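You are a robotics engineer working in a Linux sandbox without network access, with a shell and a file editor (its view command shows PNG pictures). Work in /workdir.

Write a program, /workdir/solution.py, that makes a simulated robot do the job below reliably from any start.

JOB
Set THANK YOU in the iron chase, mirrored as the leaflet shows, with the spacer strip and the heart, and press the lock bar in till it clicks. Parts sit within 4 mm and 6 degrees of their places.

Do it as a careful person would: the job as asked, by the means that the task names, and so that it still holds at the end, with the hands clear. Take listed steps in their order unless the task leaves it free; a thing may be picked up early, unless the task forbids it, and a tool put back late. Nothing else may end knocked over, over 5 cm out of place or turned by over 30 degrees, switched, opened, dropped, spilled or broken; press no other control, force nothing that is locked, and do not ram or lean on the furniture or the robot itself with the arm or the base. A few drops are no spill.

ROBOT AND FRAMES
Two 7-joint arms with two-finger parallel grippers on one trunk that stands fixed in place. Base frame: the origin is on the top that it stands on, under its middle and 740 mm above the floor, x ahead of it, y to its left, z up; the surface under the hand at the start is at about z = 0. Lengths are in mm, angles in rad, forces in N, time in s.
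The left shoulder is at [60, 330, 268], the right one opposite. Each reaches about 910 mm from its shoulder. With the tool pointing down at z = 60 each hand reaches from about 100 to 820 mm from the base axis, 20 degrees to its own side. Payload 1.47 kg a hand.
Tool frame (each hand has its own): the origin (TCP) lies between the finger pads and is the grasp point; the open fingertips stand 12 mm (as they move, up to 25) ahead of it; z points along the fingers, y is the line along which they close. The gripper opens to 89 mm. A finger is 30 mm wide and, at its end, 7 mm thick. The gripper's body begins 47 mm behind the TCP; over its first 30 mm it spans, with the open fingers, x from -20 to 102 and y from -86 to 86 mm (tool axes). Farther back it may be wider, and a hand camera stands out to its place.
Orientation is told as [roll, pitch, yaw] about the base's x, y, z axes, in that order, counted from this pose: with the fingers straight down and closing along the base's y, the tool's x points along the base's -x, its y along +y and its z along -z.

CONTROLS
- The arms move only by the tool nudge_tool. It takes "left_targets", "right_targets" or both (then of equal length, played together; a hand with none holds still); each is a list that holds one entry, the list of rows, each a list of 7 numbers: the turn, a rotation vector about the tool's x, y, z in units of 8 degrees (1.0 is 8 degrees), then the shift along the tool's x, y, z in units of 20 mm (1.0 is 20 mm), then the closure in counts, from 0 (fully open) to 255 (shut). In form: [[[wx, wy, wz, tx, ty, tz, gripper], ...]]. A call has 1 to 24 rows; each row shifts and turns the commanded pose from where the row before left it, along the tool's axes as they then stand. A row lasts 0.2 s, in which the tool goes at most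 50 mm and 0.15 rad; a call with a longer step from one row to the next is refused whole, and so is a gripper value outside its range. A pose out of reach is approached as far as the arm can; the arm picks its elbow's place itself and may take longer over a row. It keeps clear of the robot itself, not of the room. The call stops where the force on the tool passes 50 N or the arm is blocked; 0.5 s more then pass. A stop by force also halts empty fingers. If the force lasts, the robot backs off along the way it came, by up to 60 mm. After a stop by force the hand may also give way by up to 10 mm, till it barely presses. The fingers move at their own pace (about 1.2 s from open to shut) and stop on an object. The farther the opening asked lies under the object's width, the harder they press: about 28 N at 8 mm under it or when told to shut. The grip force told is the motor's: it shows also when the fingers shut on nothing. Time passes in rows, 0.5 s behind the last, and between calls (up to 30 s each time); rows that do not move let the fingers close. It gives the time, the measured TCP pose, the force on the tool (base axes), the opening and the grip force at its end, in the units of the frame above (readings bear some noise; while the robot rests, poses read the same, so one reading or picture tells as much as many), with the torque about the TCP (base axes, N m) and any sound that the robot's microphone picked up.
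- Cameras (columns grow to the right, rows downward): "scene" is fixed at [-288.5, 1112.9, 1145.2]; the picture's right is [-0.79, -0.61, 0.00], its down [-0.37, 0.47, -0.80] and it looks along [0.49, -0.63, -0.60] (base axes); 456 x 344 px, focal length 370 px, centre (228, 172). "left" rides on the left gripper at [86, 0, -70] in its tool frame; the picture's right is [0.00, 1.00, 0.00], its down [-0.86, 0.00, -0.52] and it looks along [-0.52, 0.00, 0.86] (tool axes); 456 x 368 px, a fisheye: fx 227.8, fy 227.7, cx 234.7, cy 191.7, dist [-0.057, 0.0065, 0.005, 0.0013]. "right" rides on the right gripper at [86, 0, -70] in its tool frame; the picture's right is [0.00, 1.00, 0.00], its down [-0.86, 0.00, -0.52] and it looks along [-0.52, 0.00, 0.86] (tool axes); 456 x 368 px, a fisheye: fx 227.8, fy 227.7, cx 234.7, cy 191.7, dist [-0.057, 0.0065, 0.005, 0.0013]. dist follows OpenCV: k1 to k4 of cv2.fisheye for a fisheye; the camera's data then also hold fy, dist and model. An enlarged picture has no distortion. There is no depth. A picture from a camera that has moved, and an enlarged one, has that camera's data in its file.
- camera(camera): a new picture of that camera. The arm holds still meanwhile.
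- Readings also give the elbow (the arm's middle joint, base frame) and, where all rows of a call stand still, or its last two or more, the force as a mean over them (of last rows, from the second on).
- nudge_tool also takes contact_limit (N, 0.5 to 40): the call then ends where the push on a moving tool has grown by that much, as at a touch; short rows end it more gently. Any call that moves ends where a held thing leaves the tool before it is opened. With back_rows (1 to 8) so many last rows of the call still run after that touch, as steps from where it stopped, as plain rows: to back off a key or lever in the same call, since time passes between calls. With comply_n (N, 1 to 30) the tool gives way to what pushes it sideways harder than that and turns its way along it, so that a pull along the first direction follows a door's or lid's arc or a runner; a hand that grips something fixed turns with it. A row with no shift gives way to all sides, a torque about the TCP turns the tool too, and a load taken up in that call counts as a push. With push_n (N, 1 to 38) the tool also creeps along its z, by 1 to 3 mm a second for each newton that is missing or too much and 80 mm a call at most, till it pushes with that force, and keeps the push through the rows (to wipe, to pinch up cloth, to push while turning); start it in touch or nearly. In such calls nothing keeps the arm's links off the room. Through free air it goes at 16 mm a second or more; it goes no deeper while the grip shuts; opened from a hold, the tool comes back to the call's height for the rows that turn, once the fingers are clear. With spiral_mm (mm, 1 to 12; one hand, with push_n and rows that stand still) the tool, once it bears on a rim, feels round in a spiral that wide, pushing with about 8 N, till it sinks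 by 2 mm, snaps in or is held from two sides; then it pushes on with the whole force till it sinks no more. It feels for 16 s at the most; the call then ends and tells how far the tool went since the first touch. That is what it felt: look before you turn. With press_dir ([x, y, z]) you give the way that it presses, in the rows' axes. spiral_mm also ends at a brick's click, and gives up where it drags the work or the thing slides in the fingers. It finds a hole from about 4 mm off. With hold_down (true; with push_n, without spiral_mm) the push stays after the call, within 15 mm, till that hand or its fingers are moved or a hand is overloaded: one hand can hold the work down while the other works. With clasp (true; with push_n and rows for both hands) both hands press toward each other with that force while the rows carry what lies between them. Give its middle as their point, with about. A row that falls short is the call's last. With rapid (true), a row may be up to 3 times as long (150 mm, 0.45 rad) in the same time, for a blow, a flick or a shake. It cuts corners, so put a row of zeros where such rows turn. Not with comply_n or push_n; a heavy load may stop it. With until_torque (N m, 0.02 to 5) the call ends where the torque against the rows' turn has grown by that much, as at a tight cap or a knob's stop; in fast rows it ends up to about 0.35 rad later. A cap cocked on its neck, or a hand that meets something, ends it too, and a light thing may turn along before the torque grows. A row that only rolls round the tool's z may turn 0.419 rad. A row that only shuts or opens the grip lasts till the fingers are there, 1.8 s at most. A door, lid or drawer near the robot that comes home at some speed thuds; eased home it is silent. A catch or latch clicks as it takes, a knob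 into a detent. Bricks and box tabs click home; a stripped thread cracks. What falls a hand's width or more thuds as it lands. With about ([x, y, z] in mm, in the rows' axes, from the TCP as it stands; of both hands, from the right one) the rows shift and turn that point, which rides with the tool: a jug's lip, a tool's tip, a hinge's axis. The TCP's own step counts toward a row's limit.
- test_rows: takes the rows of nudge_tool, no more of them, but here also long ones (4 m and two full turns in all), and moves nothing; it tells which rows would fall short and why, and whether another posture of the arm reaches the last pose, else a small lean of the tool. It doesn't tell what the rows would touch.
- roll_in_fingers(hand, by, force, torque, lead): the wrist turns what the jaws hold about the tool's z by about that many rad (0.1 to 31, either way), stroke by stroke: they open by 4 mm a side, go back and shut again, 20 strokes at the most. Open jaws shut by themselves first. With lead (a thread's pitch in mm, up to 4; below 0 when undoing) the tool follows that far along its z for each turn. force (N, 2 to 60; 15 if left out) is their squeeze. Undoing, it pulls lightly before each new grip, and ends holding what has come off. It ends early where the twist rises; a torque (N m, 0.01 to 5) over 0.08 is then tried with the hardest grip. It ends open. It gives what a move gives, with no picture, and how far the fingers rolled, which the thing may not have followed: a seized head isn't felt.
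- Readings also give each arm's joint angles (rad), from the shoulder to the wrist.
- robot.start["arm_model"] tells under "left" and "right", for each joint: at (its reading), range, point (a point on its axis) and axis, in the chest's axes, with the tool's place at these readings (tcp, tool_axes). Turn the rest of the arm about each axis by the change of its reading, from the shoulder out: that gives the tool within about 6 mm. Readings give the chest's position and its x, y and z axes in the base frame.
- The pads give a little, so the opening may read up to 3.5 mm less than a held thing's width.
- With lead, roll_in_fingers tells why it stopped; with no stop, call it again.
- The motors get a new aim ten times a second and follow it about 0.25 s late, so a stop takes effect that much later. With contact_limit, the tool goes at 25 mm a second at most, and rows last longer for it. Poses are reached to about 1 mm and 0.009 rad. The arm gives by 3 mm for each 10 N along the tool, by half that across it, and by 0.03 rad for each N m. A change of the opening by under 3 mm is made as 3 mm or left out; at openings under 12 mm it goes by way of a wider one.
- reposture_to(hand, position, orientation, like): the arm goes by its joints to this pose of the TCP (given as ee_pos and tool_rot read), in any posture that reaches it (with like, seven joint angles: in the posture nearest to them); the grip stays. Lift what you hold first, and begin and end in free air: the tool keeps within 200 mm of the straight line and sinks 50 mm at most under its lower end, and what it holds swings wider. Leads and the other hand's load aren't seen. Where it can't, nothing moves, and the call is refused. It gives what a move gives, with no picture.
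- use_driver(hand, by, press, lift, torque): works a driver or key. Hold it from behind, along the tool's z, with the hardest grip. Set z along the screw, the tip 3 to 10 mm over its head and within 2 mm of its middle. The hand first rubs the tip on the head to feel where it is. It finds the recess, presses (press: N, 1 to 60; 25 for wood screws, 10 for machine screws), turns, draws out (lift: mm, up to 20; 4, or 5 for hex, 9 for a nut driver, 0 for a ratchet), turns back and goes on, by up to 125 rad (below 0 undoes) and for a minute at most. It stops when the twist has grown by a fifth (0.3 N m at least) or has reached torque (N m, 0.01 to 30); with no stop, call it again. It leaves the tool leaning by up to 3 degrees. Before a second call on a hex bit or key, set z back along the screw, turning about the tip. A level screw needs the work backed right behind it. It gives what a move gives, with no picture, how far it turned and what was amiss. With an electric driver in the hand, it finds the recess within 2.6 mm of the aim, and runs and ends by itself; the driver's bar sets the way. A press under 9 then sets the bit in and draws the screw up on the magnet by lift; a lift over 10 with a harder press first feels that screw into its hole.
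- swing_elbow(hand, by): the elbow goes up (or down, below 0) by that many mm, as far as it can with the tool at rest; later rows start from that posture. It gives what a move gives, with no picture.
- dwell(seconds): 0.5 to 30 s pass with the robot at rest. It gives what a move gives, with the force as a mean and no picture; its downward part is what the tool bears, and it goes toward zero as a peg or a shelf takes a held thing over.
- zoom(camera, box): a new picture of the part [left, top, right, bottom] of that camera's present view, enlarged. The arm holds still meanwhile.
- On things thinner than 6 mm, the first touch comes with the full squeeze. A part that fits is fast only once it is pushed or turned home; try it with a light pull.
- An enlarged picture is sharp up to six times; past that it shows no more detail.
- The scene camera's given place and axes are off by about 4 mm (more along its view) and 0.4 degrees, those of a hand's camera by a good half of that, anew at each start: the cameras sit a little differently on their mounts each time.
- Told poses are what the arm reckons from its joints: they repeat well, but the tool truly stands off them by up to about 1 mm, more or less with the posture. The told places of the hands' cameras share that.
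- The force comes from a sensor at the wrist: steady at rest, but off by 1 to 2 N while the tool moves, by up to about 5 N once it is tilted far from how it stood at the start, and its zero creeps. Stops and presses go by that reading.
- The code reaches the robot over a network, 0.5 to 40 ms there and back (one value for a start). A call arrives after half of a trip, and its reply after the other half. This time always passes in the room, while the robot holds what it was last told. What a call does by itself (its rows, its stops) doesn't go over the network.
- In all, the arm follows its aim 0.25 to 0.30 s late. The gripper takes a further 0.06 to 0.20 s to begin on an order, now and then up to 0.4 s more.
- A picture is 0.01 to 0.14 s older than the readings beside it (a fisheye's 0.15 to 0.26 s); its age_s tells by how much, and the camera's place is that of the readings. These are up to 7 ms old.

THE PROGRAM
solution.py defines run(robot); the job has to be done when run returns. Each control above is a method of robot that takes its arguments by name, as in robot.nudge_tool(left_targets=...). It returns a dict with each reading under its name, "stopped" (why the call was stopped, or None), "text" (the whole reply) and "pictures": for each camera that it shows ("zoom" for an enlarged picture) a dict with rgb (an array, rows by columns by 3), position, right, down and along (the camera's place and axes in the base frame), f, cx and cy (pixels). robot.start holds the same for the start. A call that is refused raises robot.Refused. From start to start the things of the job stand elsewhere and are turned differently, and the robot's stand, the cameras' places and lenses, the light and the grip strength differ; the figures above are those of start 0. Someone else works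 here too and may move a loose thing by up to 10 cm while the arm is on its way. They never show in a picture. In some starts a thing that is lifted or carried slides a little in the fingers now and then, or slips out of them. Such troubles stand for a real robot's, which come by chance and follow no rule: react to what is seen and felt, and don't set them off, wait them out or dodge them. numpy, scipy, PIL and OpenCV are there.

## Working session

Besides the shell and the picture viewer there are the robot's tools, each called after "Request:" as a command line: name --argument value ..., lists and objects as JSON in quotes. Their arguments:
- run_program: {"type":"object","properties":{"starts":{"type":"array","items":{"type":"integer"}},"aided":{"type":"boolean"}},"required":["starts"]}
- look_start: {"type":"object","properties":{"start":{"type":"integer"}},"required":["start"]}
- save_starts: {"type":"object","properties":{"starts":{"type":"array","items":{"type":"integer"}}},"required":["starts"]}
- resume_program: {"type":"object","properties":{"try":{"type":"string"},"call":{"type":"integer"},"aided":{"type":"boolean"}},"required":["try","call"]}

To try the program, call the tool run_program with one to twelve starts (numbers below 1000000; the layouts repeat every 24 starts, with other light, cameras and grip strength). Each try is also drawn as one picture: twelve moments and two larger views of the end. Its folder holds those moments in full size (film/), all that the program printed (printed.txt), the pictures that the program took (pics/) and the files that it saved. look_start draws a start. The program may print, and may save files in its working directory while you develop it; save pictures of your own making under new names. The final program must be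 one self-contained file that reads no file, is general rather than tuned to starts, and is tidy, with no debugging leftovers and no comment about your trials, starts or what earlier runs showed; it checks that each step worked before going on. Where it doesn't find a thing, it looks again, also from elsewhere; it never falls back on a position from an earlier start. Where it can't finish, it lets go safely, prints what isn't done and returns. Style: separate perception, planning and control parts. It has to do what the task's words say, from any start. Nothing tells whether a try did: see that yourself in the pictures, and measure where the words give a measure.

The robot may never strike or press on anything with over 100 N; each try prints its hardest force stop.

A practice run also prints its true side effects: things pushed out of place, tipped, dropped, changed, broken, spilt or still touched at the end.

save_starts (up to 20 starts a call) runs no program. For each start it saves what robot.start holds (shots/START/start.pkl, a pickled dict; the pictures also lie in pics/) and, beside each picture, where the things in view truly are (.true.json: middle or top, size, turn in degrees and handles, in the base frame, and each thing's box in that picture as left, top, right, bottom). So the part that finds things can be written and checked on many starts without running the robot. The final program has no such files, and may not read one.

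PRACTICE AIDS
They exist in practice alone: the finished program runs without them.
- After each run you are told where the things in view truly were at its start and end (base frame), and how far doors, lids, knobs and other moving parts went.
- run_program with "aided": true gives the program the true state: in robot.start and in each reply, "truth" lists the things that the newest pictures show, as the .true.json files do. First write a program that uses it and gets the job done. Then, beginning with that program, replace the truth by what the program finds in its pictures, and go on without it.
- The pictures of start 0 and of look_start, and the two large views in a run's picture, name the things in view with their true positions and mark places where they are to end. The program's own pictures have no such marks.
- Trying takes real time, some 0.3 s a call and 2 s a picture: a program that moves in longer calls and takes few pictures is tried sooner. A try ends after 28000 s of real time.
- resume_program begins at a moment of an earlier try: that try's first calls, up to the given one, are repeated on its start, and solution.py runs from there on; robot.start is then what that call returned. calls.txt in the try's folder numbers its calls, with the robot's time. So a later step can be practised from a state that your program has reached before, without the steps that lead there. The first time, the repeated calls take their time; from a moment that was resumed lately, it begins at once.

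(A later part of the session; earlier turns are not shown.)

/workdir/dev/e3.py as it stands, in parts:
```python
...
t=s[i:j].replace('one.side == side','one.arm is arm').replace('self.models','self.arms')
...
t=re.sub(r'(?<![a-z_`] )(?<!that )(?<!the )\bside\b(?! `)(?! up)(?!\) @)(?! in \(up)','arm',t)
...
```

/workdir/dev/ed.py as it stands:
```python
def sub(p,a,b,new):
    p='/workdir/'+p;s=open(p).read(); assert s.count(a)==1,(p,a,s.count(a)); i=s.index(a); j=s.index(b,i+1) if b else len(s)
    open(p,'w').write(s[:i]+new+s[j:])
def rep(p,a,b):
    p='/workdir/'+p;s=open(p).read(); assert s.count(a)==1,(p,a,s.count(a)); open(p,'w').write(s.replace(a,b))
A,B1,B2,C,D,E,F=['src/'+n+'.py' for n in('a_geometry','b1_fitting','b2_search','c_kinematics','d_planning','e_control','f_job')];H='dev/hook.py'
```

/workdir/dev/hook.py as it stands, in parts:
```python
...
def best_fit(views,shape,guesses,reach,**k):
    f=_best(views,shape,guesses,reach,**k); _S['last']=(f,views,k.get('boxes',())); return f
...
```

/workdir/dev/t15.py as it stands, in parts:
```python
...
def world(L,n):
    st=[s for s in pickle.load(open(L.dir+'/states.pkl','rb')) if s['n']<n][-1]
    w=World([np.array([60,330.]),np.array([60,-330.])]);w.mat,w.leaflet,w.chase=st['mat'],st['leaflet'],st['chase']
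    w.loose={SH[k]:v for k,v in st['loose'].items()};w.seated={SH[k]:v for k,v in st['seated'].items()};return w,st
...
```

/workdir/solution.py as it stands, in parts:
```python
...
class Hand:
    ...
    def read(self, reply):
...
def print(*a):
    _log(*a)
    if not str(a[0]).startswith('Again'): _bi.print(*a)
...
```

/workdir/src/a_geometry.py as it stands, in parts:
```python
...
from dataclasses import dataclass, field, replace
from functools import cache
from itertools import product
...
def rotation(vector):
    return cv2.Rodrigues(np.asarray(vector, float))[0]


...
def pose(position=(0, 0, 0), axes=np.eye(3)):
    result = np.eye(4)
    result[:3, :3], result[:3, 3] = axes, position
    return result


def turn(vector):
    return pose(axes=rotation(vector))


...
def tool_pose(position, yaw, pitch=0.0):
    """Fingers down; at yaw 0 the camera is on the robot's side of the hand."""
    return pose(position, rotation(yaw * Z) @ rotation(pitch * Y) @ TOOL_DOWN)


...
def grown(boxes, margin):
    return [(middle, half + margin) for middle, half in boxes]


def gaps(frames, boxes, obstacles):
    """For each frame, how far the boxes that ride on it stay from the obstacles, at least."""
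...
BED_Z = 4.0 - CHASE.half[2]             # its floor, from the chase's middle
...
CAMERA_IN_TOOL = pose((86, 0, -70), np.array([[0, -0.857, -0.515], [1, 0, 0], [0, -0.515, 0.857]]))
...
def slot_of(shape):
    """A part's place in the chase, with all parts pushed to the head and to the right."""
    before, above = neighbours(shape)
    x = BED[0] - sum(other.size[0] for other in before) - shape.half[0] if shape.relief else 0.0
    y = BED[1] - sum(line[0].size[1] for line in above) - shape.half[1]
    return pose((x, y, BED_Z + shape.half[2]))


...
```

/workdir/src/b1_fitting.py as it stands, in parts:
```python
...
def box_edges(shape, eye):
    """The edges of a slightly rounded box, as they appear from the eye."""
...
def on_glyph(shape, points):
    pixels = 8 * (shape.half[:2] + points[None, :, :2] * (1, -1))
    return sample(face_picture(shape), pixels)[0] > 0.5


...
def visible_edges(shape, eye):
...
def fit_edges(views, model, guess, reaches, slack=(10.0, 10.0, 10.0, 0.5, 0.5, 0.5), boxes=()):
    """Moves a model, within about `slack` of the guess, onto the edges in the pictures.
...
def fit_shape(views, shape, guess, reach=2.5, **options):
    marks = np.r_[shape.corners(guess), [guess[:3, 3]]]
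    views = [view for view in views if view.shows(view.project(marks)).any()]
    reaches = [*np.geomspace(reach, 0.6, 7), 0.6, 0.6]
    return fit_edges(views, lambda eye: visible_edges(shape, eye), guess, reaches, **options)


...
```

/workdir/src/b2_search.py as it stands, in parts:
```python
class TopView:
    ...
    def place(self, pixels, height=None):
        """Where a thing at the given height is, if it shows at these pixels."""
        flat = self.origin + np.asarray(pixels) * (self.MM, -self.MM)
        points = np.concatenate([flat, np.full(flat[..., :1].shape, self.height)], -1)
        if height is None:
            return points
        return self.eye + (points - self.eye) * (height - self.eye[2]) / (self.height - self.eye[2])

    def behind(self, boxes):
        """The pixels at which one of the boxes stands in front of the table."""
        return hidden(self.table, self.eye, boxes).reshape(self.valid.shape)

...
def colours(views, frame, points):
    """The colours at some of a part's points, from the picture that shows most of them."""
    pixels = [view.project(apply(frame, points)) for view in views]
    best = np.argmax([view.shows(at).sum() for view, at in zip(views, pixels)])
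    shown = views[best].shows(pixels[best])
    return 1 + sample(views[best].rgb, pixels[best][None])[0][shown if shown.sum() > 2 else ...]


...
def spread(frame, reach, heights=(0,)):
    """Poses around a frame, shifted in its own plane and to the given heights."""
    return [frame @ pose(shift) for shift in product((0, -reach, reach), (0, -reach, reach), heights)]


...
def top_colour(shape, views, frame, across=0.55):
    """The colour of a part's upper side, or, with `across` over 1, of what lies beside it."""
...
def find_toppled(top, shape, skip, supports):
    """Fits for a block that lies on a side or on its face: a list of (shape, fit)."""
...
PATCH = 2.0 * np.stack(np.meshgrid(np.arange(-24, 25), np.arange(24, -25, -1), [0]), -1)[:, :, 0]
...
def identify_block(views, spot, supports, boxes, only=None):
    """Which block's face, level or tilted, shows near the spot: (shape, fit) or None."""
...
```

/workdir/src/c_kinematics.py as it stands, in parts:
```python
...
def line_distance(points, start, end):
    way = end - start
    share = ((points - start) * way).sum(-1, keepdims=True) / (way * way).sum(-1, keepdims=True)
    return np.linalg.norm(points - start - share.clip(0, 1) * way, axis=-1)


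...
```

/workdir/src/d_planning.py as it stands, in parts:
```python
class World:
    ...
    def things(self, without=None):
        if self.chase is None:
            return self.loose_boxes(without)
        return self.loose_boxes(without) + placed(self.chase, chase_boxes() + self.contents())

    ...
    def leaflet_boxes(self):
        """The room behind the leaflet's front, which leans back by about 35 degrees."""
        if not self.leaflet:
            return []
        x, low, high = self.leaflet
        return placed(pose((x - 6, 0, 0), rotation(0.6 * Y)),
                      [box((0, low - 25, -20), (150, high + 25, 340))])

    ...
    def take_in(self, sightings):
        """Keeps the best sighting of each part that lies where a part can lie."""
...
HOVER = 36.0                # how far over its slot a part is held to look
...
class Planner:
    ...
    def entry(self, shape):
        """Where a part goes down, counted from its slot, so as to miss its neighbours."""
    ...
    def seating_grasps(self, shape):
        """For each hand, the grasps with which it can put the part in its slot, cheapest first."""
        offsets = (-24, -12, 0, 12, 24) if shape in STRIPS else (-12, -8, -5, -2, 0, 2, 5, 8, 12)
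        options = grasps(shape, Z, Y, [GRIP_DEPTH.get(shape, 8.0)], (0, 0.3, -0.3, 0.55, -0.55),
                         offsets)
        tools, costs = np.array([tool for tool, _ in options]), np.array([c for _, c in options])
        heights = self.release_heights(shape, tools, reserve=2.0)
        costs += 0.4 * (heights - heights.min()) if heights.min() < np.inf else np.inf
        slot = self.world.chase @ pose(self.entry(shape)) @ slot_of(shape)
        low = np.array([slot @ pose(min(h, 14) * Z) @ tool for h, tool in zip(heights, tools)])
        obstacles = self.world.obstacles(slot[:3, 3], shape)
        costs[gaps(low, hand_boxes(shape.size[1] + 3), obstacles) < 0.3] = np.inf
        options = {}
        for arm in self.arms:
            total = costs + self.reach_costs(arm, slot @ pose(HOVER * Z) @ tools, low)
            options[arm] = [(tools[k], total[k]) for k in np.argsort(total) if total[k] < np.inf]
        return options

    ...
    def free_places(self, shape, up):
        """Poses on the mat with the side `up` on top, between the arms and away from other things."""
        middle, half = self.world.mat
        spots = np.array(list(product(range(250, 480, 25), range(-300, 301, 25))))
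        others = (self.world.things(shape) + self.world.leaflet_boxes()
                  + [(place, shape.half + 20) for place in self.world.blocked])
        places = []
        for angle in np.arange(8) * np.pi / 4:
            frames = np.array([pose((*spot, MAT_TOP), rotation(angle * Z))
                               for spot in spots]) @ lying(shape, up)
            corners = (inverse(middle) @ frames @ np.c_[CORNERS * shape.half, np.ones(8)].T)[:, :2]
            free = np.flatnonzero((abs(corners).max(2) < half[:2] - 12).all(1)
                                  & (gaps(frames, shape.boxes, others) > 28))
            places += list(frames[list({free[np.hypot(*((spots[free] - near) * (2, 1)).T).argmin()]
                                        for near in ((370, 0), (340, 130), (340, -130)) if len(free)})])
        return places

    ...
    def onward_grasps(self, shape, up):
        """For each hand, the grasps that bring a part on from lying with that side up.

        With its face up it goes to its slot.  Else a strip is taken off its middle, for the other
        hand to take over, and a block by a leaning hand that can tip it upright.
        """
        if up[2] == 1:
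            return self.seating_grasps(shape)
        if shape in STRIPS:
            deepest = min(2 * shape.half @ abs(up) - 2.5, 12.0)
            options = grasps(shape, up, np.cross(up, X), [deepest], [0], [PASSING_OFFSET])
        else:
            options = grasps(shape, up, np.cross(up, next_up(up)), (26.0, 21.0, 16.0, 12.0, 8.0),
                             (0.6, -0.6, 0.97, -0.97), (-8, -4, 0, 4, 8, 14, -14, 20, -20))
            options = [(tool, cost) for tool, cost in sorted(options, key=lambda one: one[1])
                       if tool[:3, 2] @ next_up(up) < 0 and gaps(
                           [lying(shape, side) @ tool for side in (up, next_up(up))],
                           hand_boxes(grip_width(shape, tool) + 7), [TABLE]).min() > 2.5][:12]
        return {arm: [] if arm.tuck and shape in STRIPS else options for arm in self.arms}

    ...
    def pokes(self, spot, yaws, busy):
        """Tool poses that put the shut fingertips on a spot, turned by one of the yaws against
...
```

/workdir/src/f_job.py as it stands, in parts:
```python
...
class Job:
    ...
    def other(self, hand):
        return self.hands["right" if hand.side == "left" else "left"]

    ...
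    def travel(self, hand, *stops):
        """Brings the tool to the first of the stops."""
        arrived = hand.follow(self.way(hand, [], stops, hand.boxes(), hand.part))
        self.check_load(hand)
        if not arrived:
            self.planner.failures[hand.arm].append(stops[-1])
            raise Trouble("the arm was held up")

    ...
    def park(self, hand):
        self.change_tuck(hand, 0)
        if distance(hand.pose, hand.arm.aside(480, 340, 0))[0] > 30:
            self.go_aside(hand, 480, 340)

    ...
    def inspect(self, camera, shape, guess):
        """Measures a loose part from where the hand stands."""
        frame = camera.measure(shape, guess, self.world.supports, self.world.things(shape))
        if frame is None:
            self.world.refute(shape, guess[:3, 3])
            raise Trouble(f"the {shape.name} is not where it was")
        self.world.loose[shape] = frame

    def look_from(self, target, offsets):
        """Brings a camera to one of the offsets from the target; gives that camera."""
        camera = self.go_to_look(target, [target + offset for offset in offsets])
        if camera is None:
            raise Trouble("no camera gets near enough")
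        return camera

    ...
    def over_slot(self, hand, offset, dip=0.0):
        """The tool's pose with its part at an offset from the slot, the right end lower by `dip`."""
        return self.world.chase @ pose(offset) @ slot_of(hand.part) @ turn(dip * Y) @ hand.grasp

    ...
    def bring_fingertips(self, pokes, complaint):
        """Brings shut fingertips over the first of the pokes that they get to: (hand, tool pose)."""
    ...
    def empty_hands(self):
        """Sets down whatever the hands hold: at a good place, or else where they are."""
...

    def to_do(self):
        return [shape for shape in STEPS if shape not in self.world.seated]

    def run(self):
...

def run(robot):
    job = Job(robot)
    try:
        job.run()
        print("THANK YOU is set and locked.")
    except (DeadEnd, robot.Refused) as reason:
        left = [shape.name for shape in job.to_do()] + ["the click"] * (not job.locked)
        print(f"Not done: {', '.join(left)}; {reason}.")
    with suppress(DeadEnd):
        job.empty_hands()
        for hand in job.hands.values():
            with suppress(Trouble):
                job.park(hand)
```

```bash
cd /workdir && cat src/b2_search.py
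```

```text
class TopView:
    """Pictures taken from one place, laid side by side as a plan of the level `height`.

    Columns run along the base's x and rows against its y, so nothing is mirrored.
    """
    MM = 2.0

    def __init__(self, views, low, high, height=26.0, boxes=()):
        self.views, self.height, self.boxes = views, height, boxes
        self.eye = views[0].eye
        self.origin = np.array([low[0], high[1]], float)
        columns, rows = ((np.array(high) - low) / self.MM).astype(int)
        cells = np.stack(np.meshgrid(np.arange(columns), np.arange(rows)), -1)
        grid, self.table = self.place(cells), self.place(cells, 0.0).reshape(-1, 3)
        self.rgb = np.zeros((rows, columns, 3), np.float32)
        self.valid = np.zeros((rows, columns), bool)
        for view in views:
            pixels = view.project(grid)
            shown = view.shows(pixels)
            blur = 0.35 * self.MM * view.pixels_per_mm(grid[rows // 2, columns // 2])
            rgb = sample(cv2.GaussianBlur(view.rgb, (0, 0), np.clip(blur, 0.4, 4)), pixels)
            both = shown & self.valid
            if both.sum() > 100:
                rgb *= np.median((self.rgb[both] + 2) / (rgb[both] + 2), axis=0)
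            self.rgb[shown & ~both] = rgb[shown & ~both]
            self.valid |= shown
        self.valid &= ~hidden(grid.reshape(-1, 3), self.eye, boxes).reshape(rows, columns)
        self.tones = np.sqrt(self.rgb + 4)

    def place(self, pixels, height=None):
        """Where a thing at the given height is, if it shows at these pixels."""
        flat = self.origin + np.asarray(pixels) * (self.MM, -self.MM)
        points = np.concatenate([flat, np.full(flat[..., :1].shape, self.height)], -1)
        if height is None:
            return points
        return self.eye + (points - self.eye) * (height - self.eye[2]) / (self.height - self.eye[2])

    def behind(self, boxes):
        """The pixels at which one of the boxes stands in front of the table."""
        return hidden(self.table, self.eye, boxes).reshape(self.valid.shape)

    def without(self, boxes):
        """A copy in which the table behind the boxes is left out."""
        other = copy(self)
        other.valid = self.valid & ~self.behind(boxes)
        return other

    def green(self):
        red, green, _ = cv2.split(self.rgb)
        return self.valid & (green > 1.25 * red + 4)


def kernel(width, height):
    return np.ones((int(height / TopView.MM) | 1, int(width / TopView.MM) | 1), np.uint8)


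def morph(mask, operation, width, height):
    return cv2.morphologyEx(mask.astype(np.uint8), operation, kernel(width, height),
                            borderType=cv2.BORDER_CONSTANT, borderValue=0) > 0


def find_mat(tops):
    """The mat as a pose and half its size, or None."""
    points = np.vstack([top.place(np.argwhere(morph(top.green(), cv2.MORPH_OPEN, 30, 30))[:, ::-1],
                                  MAT_TOP)[:, :2] for top in tops])
    if len(points) < 1000:
        return None
    cells = np.round((points - points.min(0)) / 10).astype(int)
    coarse = np.zeros(cells.max(0) + 1, np.uint8)
    coarse[tuple(cells.T)] = 1
    _, labels, stats, _ = cv2.connectedComponentsWithStats(coarse)
    areas = stats[labels[tuple(cells.T)], cv2.CC_STAT_AREA]
    middle, size, angle = cv2.minAreaRect(points[areas > 0.2 * areas.max()].astype(np.float32))
    return (pose((*middle, MAT_TOP / 2), rotation(np.radians(angle) * Z)),
            np.array([*size, MAT_TOP]) / 2)


def find_leaflet(tops, mat):
    """The leaflet's foot, a long strip of bare paper behind the mat: its x and its two ends."""
    strips = [np.zeros((0, 3))]
    for top in tops:
        red, _, blue = cv2.split(top.rgb + 1)
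        bare = top.valid & ~top.green()
        on_mat = morph(morph(top.green(), cv2.MORPH_OPEN, 20, 20), cv2.MORPH_CLOSE, 200, 200)
        wood = bare & ~on_mat & morph(on_mat, cv2.MORPH_DILATE, 80, 80)
        if wood.sum() > 500:
            paper = bare & (blue / red > 1.26 * np.percentile((blue / red)[wood], 40)) & (red > 40)
            strip = morph(morph(paper, cv2.MORPH_CLOSE, 0, 6), cv2.MORPH_OPEN, 6, 170)
            strips.append(top.place(np.argwhere(strip)[:, ::-1], 0.0))
    points = np.vstack(strips)
    points = points[points[:, 0] > mat[0][0, 3] + mat[1][:2].min()]
    if len(points) > 100:
        x, y, _ = points[points[:, 0] < points[:, 0].min() + 20].T
        return x.min(), min(y.min(), y.max() - LEAFLET_WIDTH), max(y.max(), y.min() + LEAFLET_WIDTH)


def scan(top, image, rate, count):
    """The best places for a pattern at any turn: (value, pixel, heading), best first.

    `rate` gives the value at each pixel of an image in which the pattern runs along the rows.
    """
    side = int(np.hypot(*image.shape))
    middle = np.array(image.shape[::-1]) / 2
    usable = morph(top.valid, cv2.MORPH_ERODE, 6, 6).astype(np.float32)
    found = []
    for degrees in range(0, 180, 3):
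        warp = cv2.getRotationMatrix2D(middle, -degrees, 1)
        warp[:, 2] += side / 2 - middle
        values = rate(*(cv2.warpAffine(layer, warp, (side, side)) for layer in (image, usable)))
        for _ in range(3):
            _, value, _, at = cv2.minMaxLoc(values)
            cv2.circle(values, at, 15, -1e3, -1)
            found.append((value, cv2.invertAffineTransform(warp) @ (*at, 1), np.radians(degrees)))
    best = []
    for value, at, angle in sorted(found, key=lambda entry: -entry[0]):
        if len(best) < count and all(np.linalg.norm(at - other) > 16
                                     or abs(np.sin(angle - turned)) > 0.3
                                     for _, other, turned in best):
            best.append((value, at, angle))
    return best


def shifted(image, right, down):
    """The image as seen from that many mm farther right and down."""
    return np.roll(image, (-round(down / TopView.MM), -round(right / TopView.MM)), (0, 1))


def mean(image, width, height):
    return cv2.blur(image, kernel(width, height).shape[::-1])


def scan_bright_rectangles(top, image, length, widths, count):
    def rate(turned, usable):
        sides = []
        for right, down, span, gaps in ((0, 1, (0.9 * length, 0), widths),
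                                        (1, 0, (0, 0.8 * min(widths)), [length])):
            slope = cv2.Sobel(turned, -1, right, down, scale=0.25) * usable
            slope = mean(slope / (abs(slope) + 1.5), *span)
            rise, fall = (cv2.dilate(sign * slope, kernel(8 * right, 4 * down)) for sign in (1, -1))
            sides.append(np.max([np.minimum(shifted(rise, -right * gap / 2, -down * gap / 2),
                                            shifted(fall, right * gap / 2, down * gap / 2))
                                 for gap in gaps], 0))
        return sides[0] + 0.5 * sides[1]
    return scan(top, image, rate, count)


def colours(views, frame, points):
    """The colours at some of a part's points, from the picture that shows most of them."""
    pixels = [view.project(apply(frame, points)) for view in views]
    best = np.argmax([view.shows(at).sum() for view, at in zip(views, pixels)])
    shown = views[best].shows(pixels[best])
    return 1 + sample(views[best].rgb, pixels[best][None])[0][shown if shown.sum() > 2 else ...]


def best_fit(views, shape, guesses, reach, **options):
    return max((fit_shape(views, shape, guess, reach, **options) for guess in guesses),
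               key=lambda fit: fit.score)


def spread(frame, reach, heights=(0,)):
    """Poses around a frame, shifted in its own plane and to the given heights."""
    return [frame @ pose(shift) for shift in product((0, -reach, reach), (0, -reach, reach), heights)]


def label_strength(views, frame):
    """How much the place of the chase's label looks like brass, from 0 to 1."""
    points = [(x, y, CHASE.half[2]) for x in (-23, -19, -15, 15, 19, 23) for y in (60, 62, 64)]
    red, _, blue = np.median(colours(views, frame, points), axis=0)
    return np.clip((red - blue) / (red + 30), 0, 1)


def find_chase(top):
    """Looks for the dark rim, and takes the end with the brass label for the head."""
    def rate(turned, usable):
        x, y = (CHASE.half[:2] + BED) / 2
        long, short = mean(turned * usable, 2 * x, 10), mean(turned * usable, 10, 2 * y)
        walls = [shifted(long, 0, y), shifted(long, 0, -y), shifted(short, x, 0),
                 shifted(short, -x, 0)]
        return sum(walls) + 2 * np.min(walls, 0)
    valley = cv2.morphologyEx(top.tones[..., 1], cv2.MORPH_BLACKHAT, kernel(36, 36))
    (_, at, angle), = scan(top, np.tanh(valley / 2.5), rate, 1)
    guess = pose(top.place(at, MAT_TOP + CHASE.size[2]) - CHASE.half[2] * Z, rotation(angle * Z))
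    away = unit((guess[:3, 3] - top.eye) * (1, 1, 0))
    fit = best_fit(top.views, CHASE, [pose(k * away) @ guess for k in (0, 4, 8)], 6.0,
                   boxes=top.boxes, slack=(10, 10, 4, 0.08, 0.08, 0.3))
    guess = max((fit.frame, fit.frame @ turn(np.pi * Z)),
                key=lambda frame: label_strength(top.views, frame))
    return fit_shape(top.views, CHASE, guess, boxes=top.boxes, slack=(4, 4, 4, 0.05, 0.05, 0.1))


def fit_whole_chase(views, guess, boxes):
    """The best fit for the chase near the guess, at any height and tilt."""
    level = pose((*guess[:2, 3], MAT_TOP + CHASE.half[2]), rotation(heading(guess) * Z))
    options = dict(boxes=boxes, slack=(5, 5, 4, 0.05, 0.05, 0.1))
    fit = best_fit(views, CHASE, spread(guess, 2.5), 3.0, **options)
    if fit.score < 0.75:
        guesses = [fit.frame, *spread(guess, 5, (-3, 3)), *spread(level, 5, (0, -MAT_TOP))]
        fit = best_fit(views, CHASE, guesses, 3.5, **options)
    return best_fit(views, CHASE, spread(fit.frame, 1.2), 1.5, **options)


def refit_chase(views, guess, boxes):
    """The best fit for the chase a few mm from the guess, at about the same height and tilt."""
    def best(reach, rise, tilt):
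        fits = [fit_shape(views, CHASE, start, boxes=boxes,
                          slack=(give, give, rise, tilt, tilt, give / 45))
                for start in spread(guess, reach) for give in (0.3, 2.0)]
        return max(fits, key=lambda fit: fit.score - 0.05 * distance(fit.frame, guess)[0])

    fit = best(2.0, 0.15, 3e-4)
    if fit.score < 0.6 and (wider := best(4.0, 0.6, 0.004)).score > 0.65:
        fit = wider
    return fit if distance(fit.frame, guess)[0] < 6 else Fit(guess, 0.0)


def top_colour(shape, views, frame, across=0.55):
    """The colour of a part's upper side, or, with `across` over 1, of what lies beside it."""
    up = upper_axis(frame)
    along = np.eye(3)[np.argmax(shape.half * (up == 0))]
    line = np.outer(np.linspace(-0.88, 0.88, 32), along) + up
    return np.percentile(colours(views, frame, (line + across * np.cross(up, along)) * shape.half),
                         60, axis=0)


def blueness(shape, views, frame):
    """Blue over red on a part's upper side: about 0.4 on a block, 0.7 on the spacer, 1 on steel."""
    red, _, blue = top_colour(shape, views, frame) + top_colour(shape, views, frame, -0.55)
    return blue / red


def ends_show(shape, views, frame):
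    """Whether a strip's colour stops at both its ends, unlike that of a stretch of bare table."""
    steps = np.outer(np.arange(5, 20, 2), X)
    for end in (1, -1):
        edge = (upper_axis(frame) + end * X) * shape.half
        inner, outer = (np.median(colours(views, frame, edge + k * steps), 0) for k in (1, -1))
        if abs(np.log(inner / outer)).max() < 0.25:
            return False
    return True


def looks_like(shape, views, frame):
    """Whether the part's upper side has the colours that it should have."""
    if shape is CHASE:
        return label_strength(views, frame) > 0.25
    up = upper_axis(frame)
    if shape.relief and up[2] < 1:
        return blueness(shape, views, frame) < 0.6
    if shape.relief:
        points = PATCH[np.all(abs(PATCH) < shape.half - 2, -1)] + shape.half[2] * Z
        dark = np.median(colours(views, frame, points[on_glyph(shape, points)] + shape.relief * Z), 0)
        light = np.percentile(colours(views, frame, points[~on_glyph(shape, points)]), 75, axis=0)
        greyer = (dark[2] + 8) / (dark[0] + 8) - light[2] / light[0]
        return light[0] > 1.5 * light[2] and greyer > (-0.05 if light[0] > 1.25 * dark[0] else 0.2)
    red, green, blue = np.maximum(*(top_colour(shape, views, frame, k) for k in (-0.55, 0.55)))
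    for sign in (1, -1):
        beside = top_colour(shape, views, frame, sign * (1 + 3.5 / (shape.half @ abs(np.cross(up, X)))))
        on_steel = shape is SPACER and beside.max() < 1.25 * beside.min()
        if blue < 1.15 * beside[2] and not on_steel:
            return False
    return green < 1.25 * red and (blue > 0.7 * red if shape is LOCK_BAR else blue < 0.98 * red)


def settled(shape, frame, up, plane, eye):
    """The pose on a plane, side `up` on top, that looks from the eye about like the frame."""
    top = frame[:3, 3] + shape.half @ abs(upper_axis(frame)) * Z
    eye, top = apply(inverse(plane), [eye, top])
    x, y, _ = eye + (top - eye) * (2 * shape.half @ abs(up) - eye[2]) / (top[2] - eye[2])
    return plane @ pose((x, y, 0), rotation(heading(inverse(plane) @ frame) * Z)) @ lying(shape, up)


def fit_block(views, shape, guess, supports, boxes):
    """The best fit for a block near the guess: level on its support, unless tilted fits better."""
    rests = [settled(shape, guess, Z, plane, views[0].eye) for plane in supports(shape, guess)]
    level = best_fit(views, shape, rests, 3.0, boxes=boxes, slack=(6, 6, 1, 0.01, 0.01, 0.3))
    if level.score < 0.8:
        level = best_fit(views, shape, [frame for rest in rests for frame in spread(rest, 3.5)], 2.5,
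                         boxes=boxes, slack=(6, 6, 1, 0.01, 0.01, 0.3))
    free = best_fit(views, shape, [guess, level.frame], 3.0, boxes=boxes,
                    slack=(6, 6, 6, 0.3, 0.3, 0.3))
    return free if free.score > level.score + 0.04 else level


def fit_strip(views, shape, guess, supports, boxes=()):
    """The best fit for the spacer or the lock bar, lying on any of its long sides near the guess.

    `supports` gives the planes on which a part may rest at a pose; if it fits on none of them,
    it is taken to lie or lean on something.
    """
    def rests(frame, shifts, stances):
        sides = (Z, Y, -Z, -Y)[:4 if shape.face else 2]
        for plane, up, shift, (pitch, lift) in product(supports(shape, frame), sides, shifts,
                                                       stances):
            across = np.cross(up, X)
            yield (settled(shape, frame, up, plane @ pose(lift * Z), views[0].eye)
                   @ pose(shift * across, rotation(pitch * across)))

    def merit(fit):
        intrudes = gaps([fit.frame], shape.boxes, [TABLE, *boxes])[0] < -4
        return fit.evidence + 20 * looks_like(shape, views, fit.frame) - 40 * intrudes

    def best(frames, reach):
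        ups = [(frame, abs(upper_axis(frame))) for frame in frames]
        fits = [fit_shape(views, shape, frame, reach, boxes=boxes,
                          slack=np.r_[10 - 9.7 * up, 0.005 + 0.1 * up + 0.005 * (1 - X)])
                for frame, up in ups]
        return max(fits, key=merit)

    def search(stances, fine_shifts, fine_stances):
        fit = best(rests(guess, (0, -7, 7), stances), 4.0)
        fit = best([fit.frame @ pose(x * X) for x in range(-48, 49, 6)], 4.0)
        return best(rests(fit.frame, fine_shifts, fine_stances), 2.5)

    level = search([(0, 0)], (0, -2.5, 2.5), [(0, 0)])
    if level.score > 0.7:
        return level
    slopes = [(pitch, shape.half[0] * abs(pitch)) for pitch in np.arange(-0.35, 0.4, 0.1)]
    propped = search([(0.2, 14), (-0.2, 14), (0, 21)], [0], slopes + [(0, 15), (0, 19), (0, 23)])
    propped = best_fit(views, shape, [propped.frame, guess], 2.5, boxes=boxes,
                       slack=(6, 6, 6, 0.1, 0.1, 0.1))
    return propped if propped.score > level.score + 0.15 else level


def find_strips(top, supports):
    """Fits for whatever might be the spacer or the lock bar: a list of (shape, fit).

    The bluer of two like strips is rather the lock bar.
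    """
    found = []
    for value, at, angle in scan_bright_rectangles(top, top.tones[..., 2], 139, (8, 12, 16, 20), 4):
        for shape, sign, usual in ((SPACER, 1, 0.75), (LOCK_BAR, -1, 0.95)):
            flat = pose(top.place(at) - shape.half[1] * Z, rotation(angle * Z)) @ turn(np.pi / 2 * X)
            if value > 0.6 or (value > 0.3 and looks_like(shape, top.views, flat)):
                fit = fit_strip(top.views, shape, flat, supports, top.boxes)
                if fit.count > 40 and all(test(shape, top.views, fit.frame)
                                          for test in (looks_like, ends_show)):
                    miss = sign * (blueness(shape, top.views, fit.frame) - usual)
                    fit.score -= 0.5 * np.clip(miss, 0, 0.25)
                    found.append((shape, fit))
    return found


def fit_toppled(views, shape, guesses, boxes):
    """The best fit for a block that lies as in one of the guesses, wherever its face may point."""
    slack = np.r_[6 - 5 * abs(upper_axis(guesses[0])), 0.02 + 0.3 * abs(upper_axis(guesses[0]))]
    twins = [guess @ turn(np.pi * axis) for guess in guesses for axis in (0 * X, X, Y, Z)]
    fits = [fit_shape(views, shape, twin, 4.0, boxes=boxes, slack=slack)
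            for twin in twins if twin[2, 2] < 0.7]
    return max(fits, key=lambda fit: fit.evidence + 3 * (fit.frame[:3, 2] @ guesses[0][:3, 2]))


def find_toppled(top, shape, skip, supports):
    """Fits for a block that lies on a side or on its face: a list of (shape, fit)."""
    red, _, blue = cv2.split(cv2.GaussianBlur(top.rgb, (0, 0), 1.0) + 6)
    warmth = cv2.morphologyEx(np.maximum(np.log(red / blue), 0), cv2.MORPH_TOPHAT, kernel(80, 80))
    warmth = mean(warmth * (top.valid & ~skip & (red > 1.6 * blue)), 20, 20)
    found = []
    for _ in range(4):
        _, value, _, at = cv2.minMaxLoc(warmth)
        cv2.circle(warmth, at, int(35 / top.MM), 0, -1)
        spot = pose(top.place(at, 18.0))
        for plane, up in product(supports(shape, spot) if value > 0.2 else [], (X, Y, -Z)):
            x, y, _ = apply(inverse(plane), spot[:3, 3])
            guesses = [plane @ frame @ lying(shape, up) for angle in np.arange(12) * np.pi / 12
                       for frame in spread(pose((x, y, 0), rotation(angle * Z)), 5.0)]
            rough = max((fit_edges(top.views, lambda eye: box_edges(shape, eye), guess, [5, 4, 3, 2],
                                   np.r_[8 - 7 * abs(up), 0.02 + 0.3 * abs(up)], top.boxes)
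                         for guess in guesses), key=lambda fit: fit.evidence)
            fit = fit_toppled(top.views, shape, [rough.frame], top.boxes)
            found += [(shape, fit)] * int(looks_like(shape, top.views, fit.frame))
    return found


PATCH = 2.0 * np.stack(np.meshgrid(np.arange(-24, 25), np.arange(24, -25, -1), [0]), -1)[:, :, 0]


@cache
def face_patterns(only):
    """One or every block's face at every turn, on a 2 mm grid: its key, pattern and area."""
    keys, patterns, areas = [], [], []
    for shape in [only] if only else BLOCKS.values():
        blurred = cv2.GaussianBlur(face_picture(shape), (0, 0), 8)
        for angle in np.radians(np.arange(0, 180 if shape.reversible else 360, 12)):
            local = PATCH[10:-10, 10:-10] @ rotation(angle * Z)
            area = (abs(local[..., :2]) < shape.half[:2]).all(-1).ravel()
            pattern = -sample(blurred, 8 * (shape.half[:2] + local[..., :2] * (1, -1))).ravel()
            keys.append((shape, angle))
            patterns.append(unit((pattern - pattern[area].mean()) * area))
            areas.append(area)
    return keys, np.array(patterns, np.float32), np.array(areas, np.float32)


def identify_block(views, spot, supports, boxes, only=None):
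    """Which block's face, level or tilted, shows near the spot: (shape, fit) or None."""
    view = max(views, key=lambda view: view.shows(view.project(spot + PATCH[::3, ::3])).sum())
    feature = cv2.GaussianBlur(view.tones @ np.float32([1, 0, -0.4]), (0, 0),
                               np.clip(0.7 * view.pixels_per_mm(spot), 0.3, 6))
    keys, patterns, areas = face_patterns(only)
    matches = []
    for tilt in [0 * X] + [0.38 * rotation(k * np.pi / 4 * Z) @ X for k in range(8)]:
        plane = pose(spot, rotation(tilt))
        patch = sample(feature, view.project(apply(plane, PATCH)))
        windows = np.lib.stride_tricks.sliding_window_view(patch - patch.mean(), (29, 29))
        windows = windows.reshape(-1, 29 * 29).T
        variance = areas @ windows ** 2 - (areas @ windows) ** 2 / areas.sum(1, keepdims=True)
        likeness = patterns @ windows / np.sqrt(variance + 0.1 * areas.sum(1, keepdims=True))
        for k in np.argsort(-likeness.max(1))[:3]:
            (shape, angle), (row, column) = keys[k], divmod(likeness[k].argmax(), 21)
            depth = (shape.half[2] + shape.relief / 2) * Z
            matches.append((likeness[k].max(), shape,
                            plane @ pose(PATCH[row + 14, column + 14] - depth, rotation(angle * Z))))
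    matches.sort(key=lambda match: -match[0])
    matches = [match for k, match in enumerate(matches) if match[0] > 0.5
               and [other[1] for other in matches[:k]].count(match[1]) < (4 if only else 2)]
    fits = [(likeness, shape, fit_block(views, shape, guess, supports, boxes))
            for likeness, shape, guess in matches[:5]]
    fits = [entry for entry in fits if looks_like(entry[1], views, entry[2].frame)]
    if fits:
        return max(fits, key=lambda entry: entry[0] + 2 * entry[2].score)[1:]


def block_spots(top, skip):
    """Places with dark strokes and edges that run all ways, outside the pixels to skip."""
    red, usable = top.tones[..., 0], morph(top.valid & ~skip, cv2.MORPH_ERODE, 4, 4)
    slope = (cv2.Sobel(red, -1, 1, 0) + 1j * cv2.Sobel(red, -1, 0, 1)) / 4
    strength = np.clip(abs(slope) - 0.5, 0, 1.5) * usable
    direction = strength * np.exp(2j * np.angle(slope))
    stroke = cv2.morphologyEx(red, cv2.MORPH_BLACKHAT, kernel(40, 40))
    stroke = np.clip(stroke - 1, 0, 1) * (usable & ~morph(top.green(), cv2.MORPH_DILATE, 4, 4))
    strength, along, across, stroke = (cv2.GaussianBlur(layer, (0, 0), 11 / top.MM) for layer in
                                       (strength, direction.real, direction.imag, stroke))
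    busy = np.sqrt(np.maximum(strength - np.hypot(along, across), 0) * np.minimum(stroke, 0.3))
    spots = []
    while len(spots) < 16 and busy.max() > 0.24:
        at = cv2.minMaxLoc(busy)[3]
        spots.append(top.place(at, 28.0))
        cv2.circle(busy, at, int(30 / top.MM), 0, -1)
    return spots


class Camera:
    """The camera on one hand.  It takes pictures where the hand stands and never moves it."""

    def __init__(self, robot, hand):
        self.robot, self.hand = robot, hand
        self.lens = robot.start["pictures"][hand.side]
        self.mount_error = None

    def zoom(self, points):
        """An enlarged picture that shows the points, as far as they are in sight."""
        lens, error = self.lens, np.eye(4) if self.mount_error is None else self.mount_error
        local = apply(inverse(self.hand.pose @ CAMERA_IN_TOOL @ error), points)
        angle = np.arctan2(np.hypot(local[:, 0], local[:, 1]), local[:, 2]).clip(0, 1.4)
        radius = angle * np.polyval([*lens["dist"][::-1], 1], angle ** 2)
        pixels = lens["f"] * radius[:, None] * unit(local[:, :2]) + (lens["cx"], lens["cy"])
        size = np.array(lens["rgb"].shape[1::-1])
        low = np.clip(pixels.min(0), 0, size - 30)
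        high = np.clip(pixels.max(0), low + 30, size)
        reply = self.robot.zoom(camera=self.hand.side, box=[*low.tolist(), *high.tolist()])
        return View(reply["pictures"]["zoom"], error)

    def own_boxes(self):
        """The parts of the hand that may hide things."""
        return placed(self.hand.pose, grown(finger_boxes(self.hand.opening), 1.2)
                      + [box((-22, -90, -90), (22, 90, -46))])

    def calibrate(self):
        """Finds how the camera sits on its mount, unless that is known; the fingers are open."""
        if self.mount_error is None:
            view = self.zoom(apply(self.hand.pose, CORNERS * (20, 60, 15) + 4 * Z))
            self.mount_error = camera_mount_error(view, self.hand.pose, self.hand.opening)

    def top_view(self, low, high, tiles=2):
        xs, ys = (np.linspace(low[k], high[k], tiles + 1) for k in (0, 1))
        views = [self.zoom([(x, y, 20) for x in np.linspace(x0 - 10, x1 + 10, 3)
                            for y in np.linspace(y0 - 10, y1 + 10, 3)])
                 for x0, x1 in zip(xs, xs[1:]) for y0, y1 in zip(ys, ys[1:])]
        return TopView(views, low, high, boxes=self.own_boxes())

    def close_views(self, shape, frame, margin):
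        """One picture of a block, or one of each half of a long part."""
        corners = CORNERS * (shape.half + margin)
        if shape.relief:
            return [self.zoom(apply(frame, corners))]
        return [self.zoom(apply(frame, corners * (0.55, 1, 1) + 0.45 * end * corners[-1] * X))
                for end in (1, -1)]

    def find_parts(self, top, known, supports, thorough):
        """Sightings (shape, fit) in a top view, outside the `known` boxes."""
        skip = top.behind(known)
        found, chase = find_strips(top, supports), find_chase(top)
        if chase.score > 0.55 and looks_like(CHASE, top.views, chase.frame):
            found.append((CHASE, chase))
            skip |= top.behind(grown(placed(chase.frame, chase_boxes()[1:]), 2))
        for spot in block_spots(top, skip):
            match = identify_block(top.views, spot, supports, top.boxes)
            if thorough and (not match or match[1].score < 0.8):
                view = self.zoom(spot + 45 * CORNERS * (1, 1, 0.3))
                match = identify_block([view], spot, supports, top.boxes)
            found += [match] if match else []
        return [(shape, fit) for shape, fit in found if fit.score > 0.55]

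    def measure(self, shape, guess, supports, boxes):
        """The pose of a lying part near the guess, or None if it isn't there."""
        views, boxes = self.close_views(shape, guess, 18), boxes + self.own_boxes()
        if shape in STRIPS:
            fit = fit_strip(views, shape, guess, supports, boxes)
            flipped = fit.frame @ turn(np.pi * X)
            if not any(face_shows(shape, apply(inverse(frame), views[0].eye))
                       for frame in (fit.frame, flipped)) and flipped[:3, 2] @ guess[:3, 2] > 0:
                fit.frame = flipped
        elif upper_axis(guess)[2] < 1:
            fit = fit_toppled(views, shape, spread(guess, 3.0, (0, -3, 3))[::2], boxes)
        else:
            fits = [fit_block(views, shape, guess, supports, boxes)]
            if fits[0].score < 0.85:
                match = identify_block(views, guess[:3, 3] * (1, 1, 0) + 29 * Z, supports, boxes, shape)
                fits += [match[1]] if match else []
            fit = fit_shape(views, shape, max(fits, key=lambda fit: fit.score).frame, 1.2,
                            boxes=boxes, slack=(10, 10, 10, 0.01, 0.01, 0.5))
        if fit.score > 0.62 and looks_like(shape, views, fit.frame):
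            frame = nearest_twin(shape, fit.frame, guess)
            upside_down = not shape.face and upper_axis(frame).sum() < 0
            return frame @ turn(np.pi * X * upside_down)

    def measure_held(self, shape, grasp):
        """The tool's pose in the frame of the part that it holds, or None if that is unclear."""
        guess, boxes = self.hand.pose @ inverse(grasp), self.own_boxes()
        views = self.close_views(shape, guess, 7)
        across = abs(grasp[:3, 1])
        slack = np.r_[3 - 1.5 * across, 0.01 + 0.15 * across]
        fit = fit_shape(views, shape, guess, boxes=boxes, slack=slack)
        if fit.score < 0.8:
            slides = [guess @ pose(grasp[:3, :3] @ (x, 0, z), rotation(angle * across))
                      for x in (-10, -5, 0, 5, 10) for z in (0, 4) for angle in (-0.2, 0, 0.2)]
            fit = max([fit] + [fit_shape(views, shape, slide, 3.0, boxes=boxes, slack=slack)
                               for slide in slides], key=lambda one: one.evidence)
        if fit.score > 0.55:
            return inverse(fit.frame) @ self.hand.pose

    def measure_offered(self, shape, guess, boxes):
        """The pose of a strip that the other hand holds out, or None."""
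        fit = best_fit(self.close_views(shape, guess, 12), shape, spread(guess, 4.0), 3.5,
                       boxes=boxes + self.own_boxes(), slack=(4, 4, 2, 0.02, 0.03, 0.05))
        return fit.frame if fit.score > 0.5 else None

    def measure_chase(self, guess, contents, boxes, from_above):
        """The chase's pose near the guess, or None.

        Only from above does enough of it show to tell its height and tilt.
        """
        views = self.close_views(CHASE, guess, (10, 10, 0))
        boxes = boxes + self.own_boxes() + grown(placed(guess, contents), 1.5)
        fit = (fit_whole_chase if from_above else refit_chase)(views, guess, boxes)
        return fit.frame if fit.score > (0.6 if from_above else 0.42) else None
```

```bash
cd /workdir && cat build.sh; ./build.sh final; python3 -m pyflakes solution.py 2>&1 | head; awk 'length>100{print FILENAME":"FNR": "$0}' src/*.py; python3 - <<'E'
import ast,re
s=open('/workdir/solution.py').read();t=ast.parse(s)
names=set()
for n in ast.walk(t):
    if isinstance(n,(ast.FunctionDef,ast.ClassDef)):names.add(n.name)
for n in t.body:
    if isinstance(n,ast.Assign):
        for x in ast.walk(n.targets[0]):
            if isinstance(x,ast.Name):names.add(x.id)
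print([n for n in names if len(re.findall(r'\b'+n+r'\b',s))<2])
for n in ast.walk(t):
    if isinstance(n,ast.FunctionDef):
        used={x.id for x in ast.walk(n) if isinstance(x,ast.Name) and isinstance(x.ctx,ast.Load)}
        st={x.id for x in ast.walk(n) if isinstance(x,ast.Name) and isinstance(x.ctx,ast.Store)}|{a.arg for a in n.args.args}
        u=st-used-{'_','self'}
        if u:print(n.name,u)
E
```

```text
#!/bin/bash
cd /workdir; cat src/*.py > solution.py; [ "$1" = final ] || cat dev/hook.py >> solution.py; [ -n "$2" ] && cat "$2" >> solution.py; python3 -c "import ast;ast.parse(open('solution.py').read())"; python3 -m pyflakes solution.py 2>/dev/null | head; wc -l solution.py
2449 solution.py
python3.13: No module named pyflakes
src/b2_search.py:164:     return [frame @ pose(shift) for shift in product((0, -reach, reach), (0, -reach, reach), heights)]
src/b2_search.py:253:         dark = np.median(colours(views, frame, points[on_glyph(shape, points)] + shape.relief * Z), 0)
src/b2_search.py:259:         beside = top_colour(shape, views, frame, sign * (1 + 3.5 / (shape.half @ abs(np.cross(up, X)))))
src/b2_search.py:279:         level = best_fit(views, shape, [frame for rest in rests for frame in spread(rest, 3.5)], 2.5,
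src/b2_search.py:334:             flat = pose(top.place(at) - shape.half[1] * Z, rotation(angle * Z)) @ turn(np.pi / 2 * X)
src/b2_search.py:368:             rough = max((fit_edges(top.views, lambda eye: box_edges(shape, eye), guess, [5, 4, 3, 2],
src/b2_search.py:413:                             plane @ pose(PATCH[row + 14, column + 14] - depth, rotation(angle * Z))))
src/b2_search.py:519:                 match = identify_block(views, guess[:3, 3] * (1, 1, 0) + 29 * Z, supports, boxes, shape)
src/c_kinematics.py:79:         room = np.min([line_distance(balls, start, end) - radius for start, end, radius in links], 0)
src/d_planning.py:284:         """Poses on the mat with the side `up` on top, between the arms and away from other things."""
src/d_planning.py:297:                                         for near in ((370, 0), (340, 130), (340, -130)) if len(free)})])
src/d_planning.py:395:         room_below = gaps(fallen, shape.boxes, self.world.things(shape) + self.world.leaflet_boxes())
src/d_planning.py:398:                  + 0.03 * frames[:, 2, 3] + 0.03 * np.clip(70 - room_below, 0, 70) + 100 * (room < 20))
src/d_planning.py:407:         return [self.world.chase @ pose(self.entry(shape) + height * Z) @ slot_of(shape) @ plan.grasp
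src/d_planning.py:469:         for spin in centring + np.array([off, off - 2 * np.pi * np.sign(off)][:1 + (abs(off) > 2.3)]):
src/e_control.py:106:             if self.clicks > clicks or self.reply["stopped"] or (zero - self.force) @ direction > limit:
src/f_job.py:114:                 self.travel(hand, tool_pose((400, y, 470), np.pi, 0.12) @ pose(-CAMERA_IN_TOOL[:3, 3]))
src/f_job.py:137:                 world.take_in(find_toppled(top, wanted, top.behind(grown(known, 2)), world.supports))
src/f_job.py:191:         camera = self.look_from(frame[:3, 3], [175 * Z + 125 * sign * face + shift * np.cross(face, Z)
src/f_job.py:338:         """The tool's pose with its part at an offset from the slot, the right end lower by `dip`."""
src/f_job.py:356:         """Slides the held part along an axis of the chase till it touches, and then a little back."""
src/f_job.py:387:         self.travel(hand, self.over_slot(hand, entry + HOVER * Z), self.over_slot(hand, entry + 8 * Z))
src/f_job.py:406:         """Brings shut fingertips over the first of the pokes that they get to: (hand, tool pose)."""
src/f_job.py:418:         pokes = self.planner.pokes(world.chase @ pose((0, y, BED_Z + height)), yaws, self.active.arm)
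['__add__', '__getitem__', '__post_init__']
```

```bash
cd /workdir/dev && python3 - <<'E'
from ed import *
rep(B2,'''    return [frame @ pose(shift) for shift in product((0, -reach, reach), (0, -reach, reach), heights)]''','''    steps = (0, -reach, reach)
    return [frame @ pose(shift) for shift in product(steps, steps, heights)]''')
rep(B2,'''        dark = np.median(colours(views, frame, points[on_glyph(shape, points)] + shape.relief * Z), 0)
        light = np.percentile(colours(views, frame, points[~on_glyph(shape, points)]), 75, axis=0)
''','''        glyph = on_glyph(shape, points)
        dark = np.median(colours(views, frame, points[glyph] + shape.relief * Z), axis=0)
        light = np.percentile(colours(views, frame, points[~glyph]), 75, axis=0)
''')
rep(B2,'''    for sign in (1, -1):
        beside = top_colour(shape, views, frame, sign * (1 + 3.5 / (shape.half @ abs(np.cross(up, X)))))
''','''    outside = 1 + 3.5 / (shape.half @ abs(np.cross(up, X)))
    for sign in (1, -1):
        beside = top_colour(shape, views, frame, sign * outside)
''')
rep(B2,'''    level = best_fit(views, shape, rests, 3.0, boxes=boxes, slack=(6, 6, 1, 0.01, 0.01, 0.3))
    if level.score < 0.8:
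        level = best_fit(views, shape, [frame for rest in rests for frame in spread(rest, 3.5)], 2.5,
                         boxes=boxes, slack=(6, 6, 1, 0.01, 0.01, 0.3))
''','''    flat = dict(boxes=boxes, slack=(6, 6, 1, 0.01, 0.01, 0.3))
    level = best_fit(views, shape, rests, 3.0, **flat)
    if level.score < 0.8:
        nearby = [frame for rest in rests for frame in spread(rest, 3.5)]
        level = best_fit(views, shape, nearby, 2.5, **flat)
''')
rep(B2,'''            flat = pose(top.place(at) - shape.half[1] * Z, rotation(angle * Z)) @ turn(np.pi / 2 * X)
''','''            flat = pose(top.place(at) - shape.half[1] * Z,
                        rotation(angle * Z) @ rotation(np.pi / 2 * X))
''')
rep(B2,'''            rough = max((fit_edges(top.views, lambda eye: box_edges(shape, eye), guess, [5, 4, 3, 2],
                                   np.r_[8 - 7 * abs(up), 0.02 + 0.3 * abs(up)], top.boxes)
                         for guess in guesses), key=lambda fit: fit.evidence)
''','''            slack = np.r_[8 - 7 * abs(up), 0.02 + 0.3 * abs(up)]
            rough = max((fit_edges(top.views, partial(box_edges, shape), guess, [5, 4, 3, 2], slack,
                                   top.boxes) for guess in guesses), key=lambda fit: fit.evidence)
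''')
rep(A,'from functools import cache','from functools import cache, partial')
rep(B1,'lambda eye: visible_edges(shape, eye)','partial(visible_edges, shape)')
rep(B2,'''            depth = (shape.half[2] + shape.relief / 2) * Z
            matches.append((likeness[k].max(), shape,
                            plane @ pose(PATCH[row + 14, column + 14] - depth, rotation(angle * Z))))
''','''            middle = PATCH[row + 14, column + 14] - (shape.half[2] + shape.relief / 2) * Z
            matches.append((likeness[k].max(), shape, plane @ pose(middle, rotation(angle * Z))))
''')
rep(B2,'''                match = identify_block(views, guess[:3, 3] * (1, 1, 0) + 29 * Z, supports, boxes, shape)
''','''                spot = guess[:3, 3] * (1, 1, 0) + 29 * Z
                match = identify_block(views, spot, supports, boxes, shape)
''')
rep(C,'''        room = np.min([line_distance(balls, start, end) - radius for start, end, radius in links], 0)
''','''        room = np.min([line_distance(balls, *ends) - radius for *ends, radius in links], 0)
''')
rep(D,'"""Poses on the mat with the side `up` on top, between the arms and away from other things."""','"""Poses on the mat with the side `up` on top, between the arms and clear of all else."""')
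rep(D,'''            places += list(frames[list({free[np.hypot(*((spots[free] - near) * (2, 1)).T).argmin()]
                                        for near in ((370, 0), (340, 130), (340, -130)) if len(free)})])
''','''            nearest = {free[np.hypot(*((spots[free] - near) * (2, 1)).T).argmin()]
                       for near in ((370, 0), (340, 130), (340, -130)) if len(free)}
            places += [frames[k] for k in nearest]
''')
rep(D,'''        room_below = gaps(fallen, shape.boxes, self.world.things(shape) + self.world.leaflet_boxes())
''','''        below = gaps(fallen, shape.boxes, self.world.things(shape) + self.world.leaflet_boxes())
''')
rep(D,'np.clip(70 - room_below, 0, 70)','np.clip(70 - below, 0, 70)')
rep(D,'''        return [self.world.chase @ pose(self.entry(shape) + height * Z) @ slot_of(shape) @ plan.grasp
                for height in (HOVER, 6.0)]
''','''        entry = self.world.chase @ pose(self.entry(shape)) @ slot_of(shape)
        return [entry @ pose(height * Z) @ plan.grasp for height in (HOVER, 6.0)]
''')
rep(D,'''        for spin in centring + np.array([off, off - 2 * np.pi * np.sign(off)][:1 + (abs(off) > 2.3)]):
''','''        spins = [centring + off] + [centring + off - 2 * np.pi * np.sign(off)] * int(abs(off) > 2.3)
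        for spin in spins:
''')
rep(E,'''            if self.clicks > clicks or self.reply["stopped"] or (zero - self.force) @ direction > limit:
''','''            push = (zero - self.force) @ direction
            if self.clicks > clicks or self.reply["stopped"] or push > limit:
''')
rep(F,'''                self.travel(hand, tool_pose((400, y, 470), np.pi, 0.12) @ pose(-CAMERA_IN_TOOL[:3, 3]))
''','''                lookout = tool_pose((400, y, 470), np.pi, 0.12) @ pose(-CAMERA_IN_TOOL[:3, 3])
                self.travel(hand, lookout)
''')
rep(F,'''                world.take_in(find_toppled(top, wanted, top.behind(grown(known, 2)), world.supports))
''','''                skip = top.behind(grown(known, 2))
                world.take_in(find_toppled(top, wanted, skip, world.supports))
''')
rep(F,'''        camera = self.look_from(frame[:3, 3], [175 * Z + 125 * sign * face + shift * np.cross(face, Z)
                                               for sign in (1, -1) for shift in (0, 50, -50)])
        self.inspect(camera, shape, frame)
''','''        offsets = [175 * Z + 125 * sign * face + shift * np.cross(face, Z)
                   for sign in (1, -1) for shift in (0, 50, -50)]
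        self.inspect(self.look_from(frame[:3, 3], offsets), shape, frame)
''')
rep(F,'"""The tool\'s pose with its part at an offset from the slot, the right end lower by `dip`."""','"""The tool\'s pose with its part at an offset from the slot, its right end dipped."""')
rep(F,'"""Slides the held part along an axis of the chase till it touches, and then a little back."""','"""Slides the held part along an axis of the chase till it touches, then a little back."""')
rep(F,'''        self.travel(hand, self.over_slot(hand, entry + HOVER * Z), self.over_slot(hand, entry + 8 * Z))
''','''        self.travel(hand, *(self.over_slot(hand, entry + height * Z) for height in (HOVER, 8)))
''')
rep(F,'"""Brings shut fingertips over the first of the pokes that they get to: (hand, tool pose)."""','"""Brings shut fingertips over the first poke that they get to: (hand, tool pose)."""')
rep(F,'''        pokes = self.planner.pokes(world.chase @ pose((0, y, BED_Z + height)), yaws, self.active.arm)
        hand, tool = self.bring_fingertips(pokes, "the fingertips do not reach into the chase")
''','''        spot = world.chase @ pose((0, y, BED_Z + height))
        hand, tool = self.bring_fingertips(self.planner.pokes(spot, yaws, self.active.arm),
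                                           "the fingertips do not reach into the chase")
''')
rep(D,'"""For each hand, the grasps with which it can put','"""For each arm, the grasps with which it can put')
rep(D,'"""For each hand, the grasps that bring','"""For each arm, the grasps that bring')
sub(F,'def run(robot):',None,'''def run(robot):
    job = Job(robot)
    try:
        job.run()
        print("THANK YOU is set and locked.")
    except (DeadEnd, robot.Refused) as reason:
        left = [shape.name for shape in job.to_do()] + ["the click"] * (not job.locked)
        print(f"Not done: {', '.join(left)}; {reason}.")
    finally:
        job.withdraw()
''')
rep(F,'''    def to_do(self):''','''    def withdraw(self):
        """Leaves both hands empty and clear of the work."""
        with suppress(DeadEnd):
            self.empty_hands()
            for hand in (self.active, self.other(self.active)):
                with suppress(Trouble):
                    self.park(hand)

    def to_do(self):''')
E
cd .. && ./build.sh dev && awk 'length>100{print FILENAME":"FNR": "$0}' src/*.py
```

```text
2590 solution.py
```

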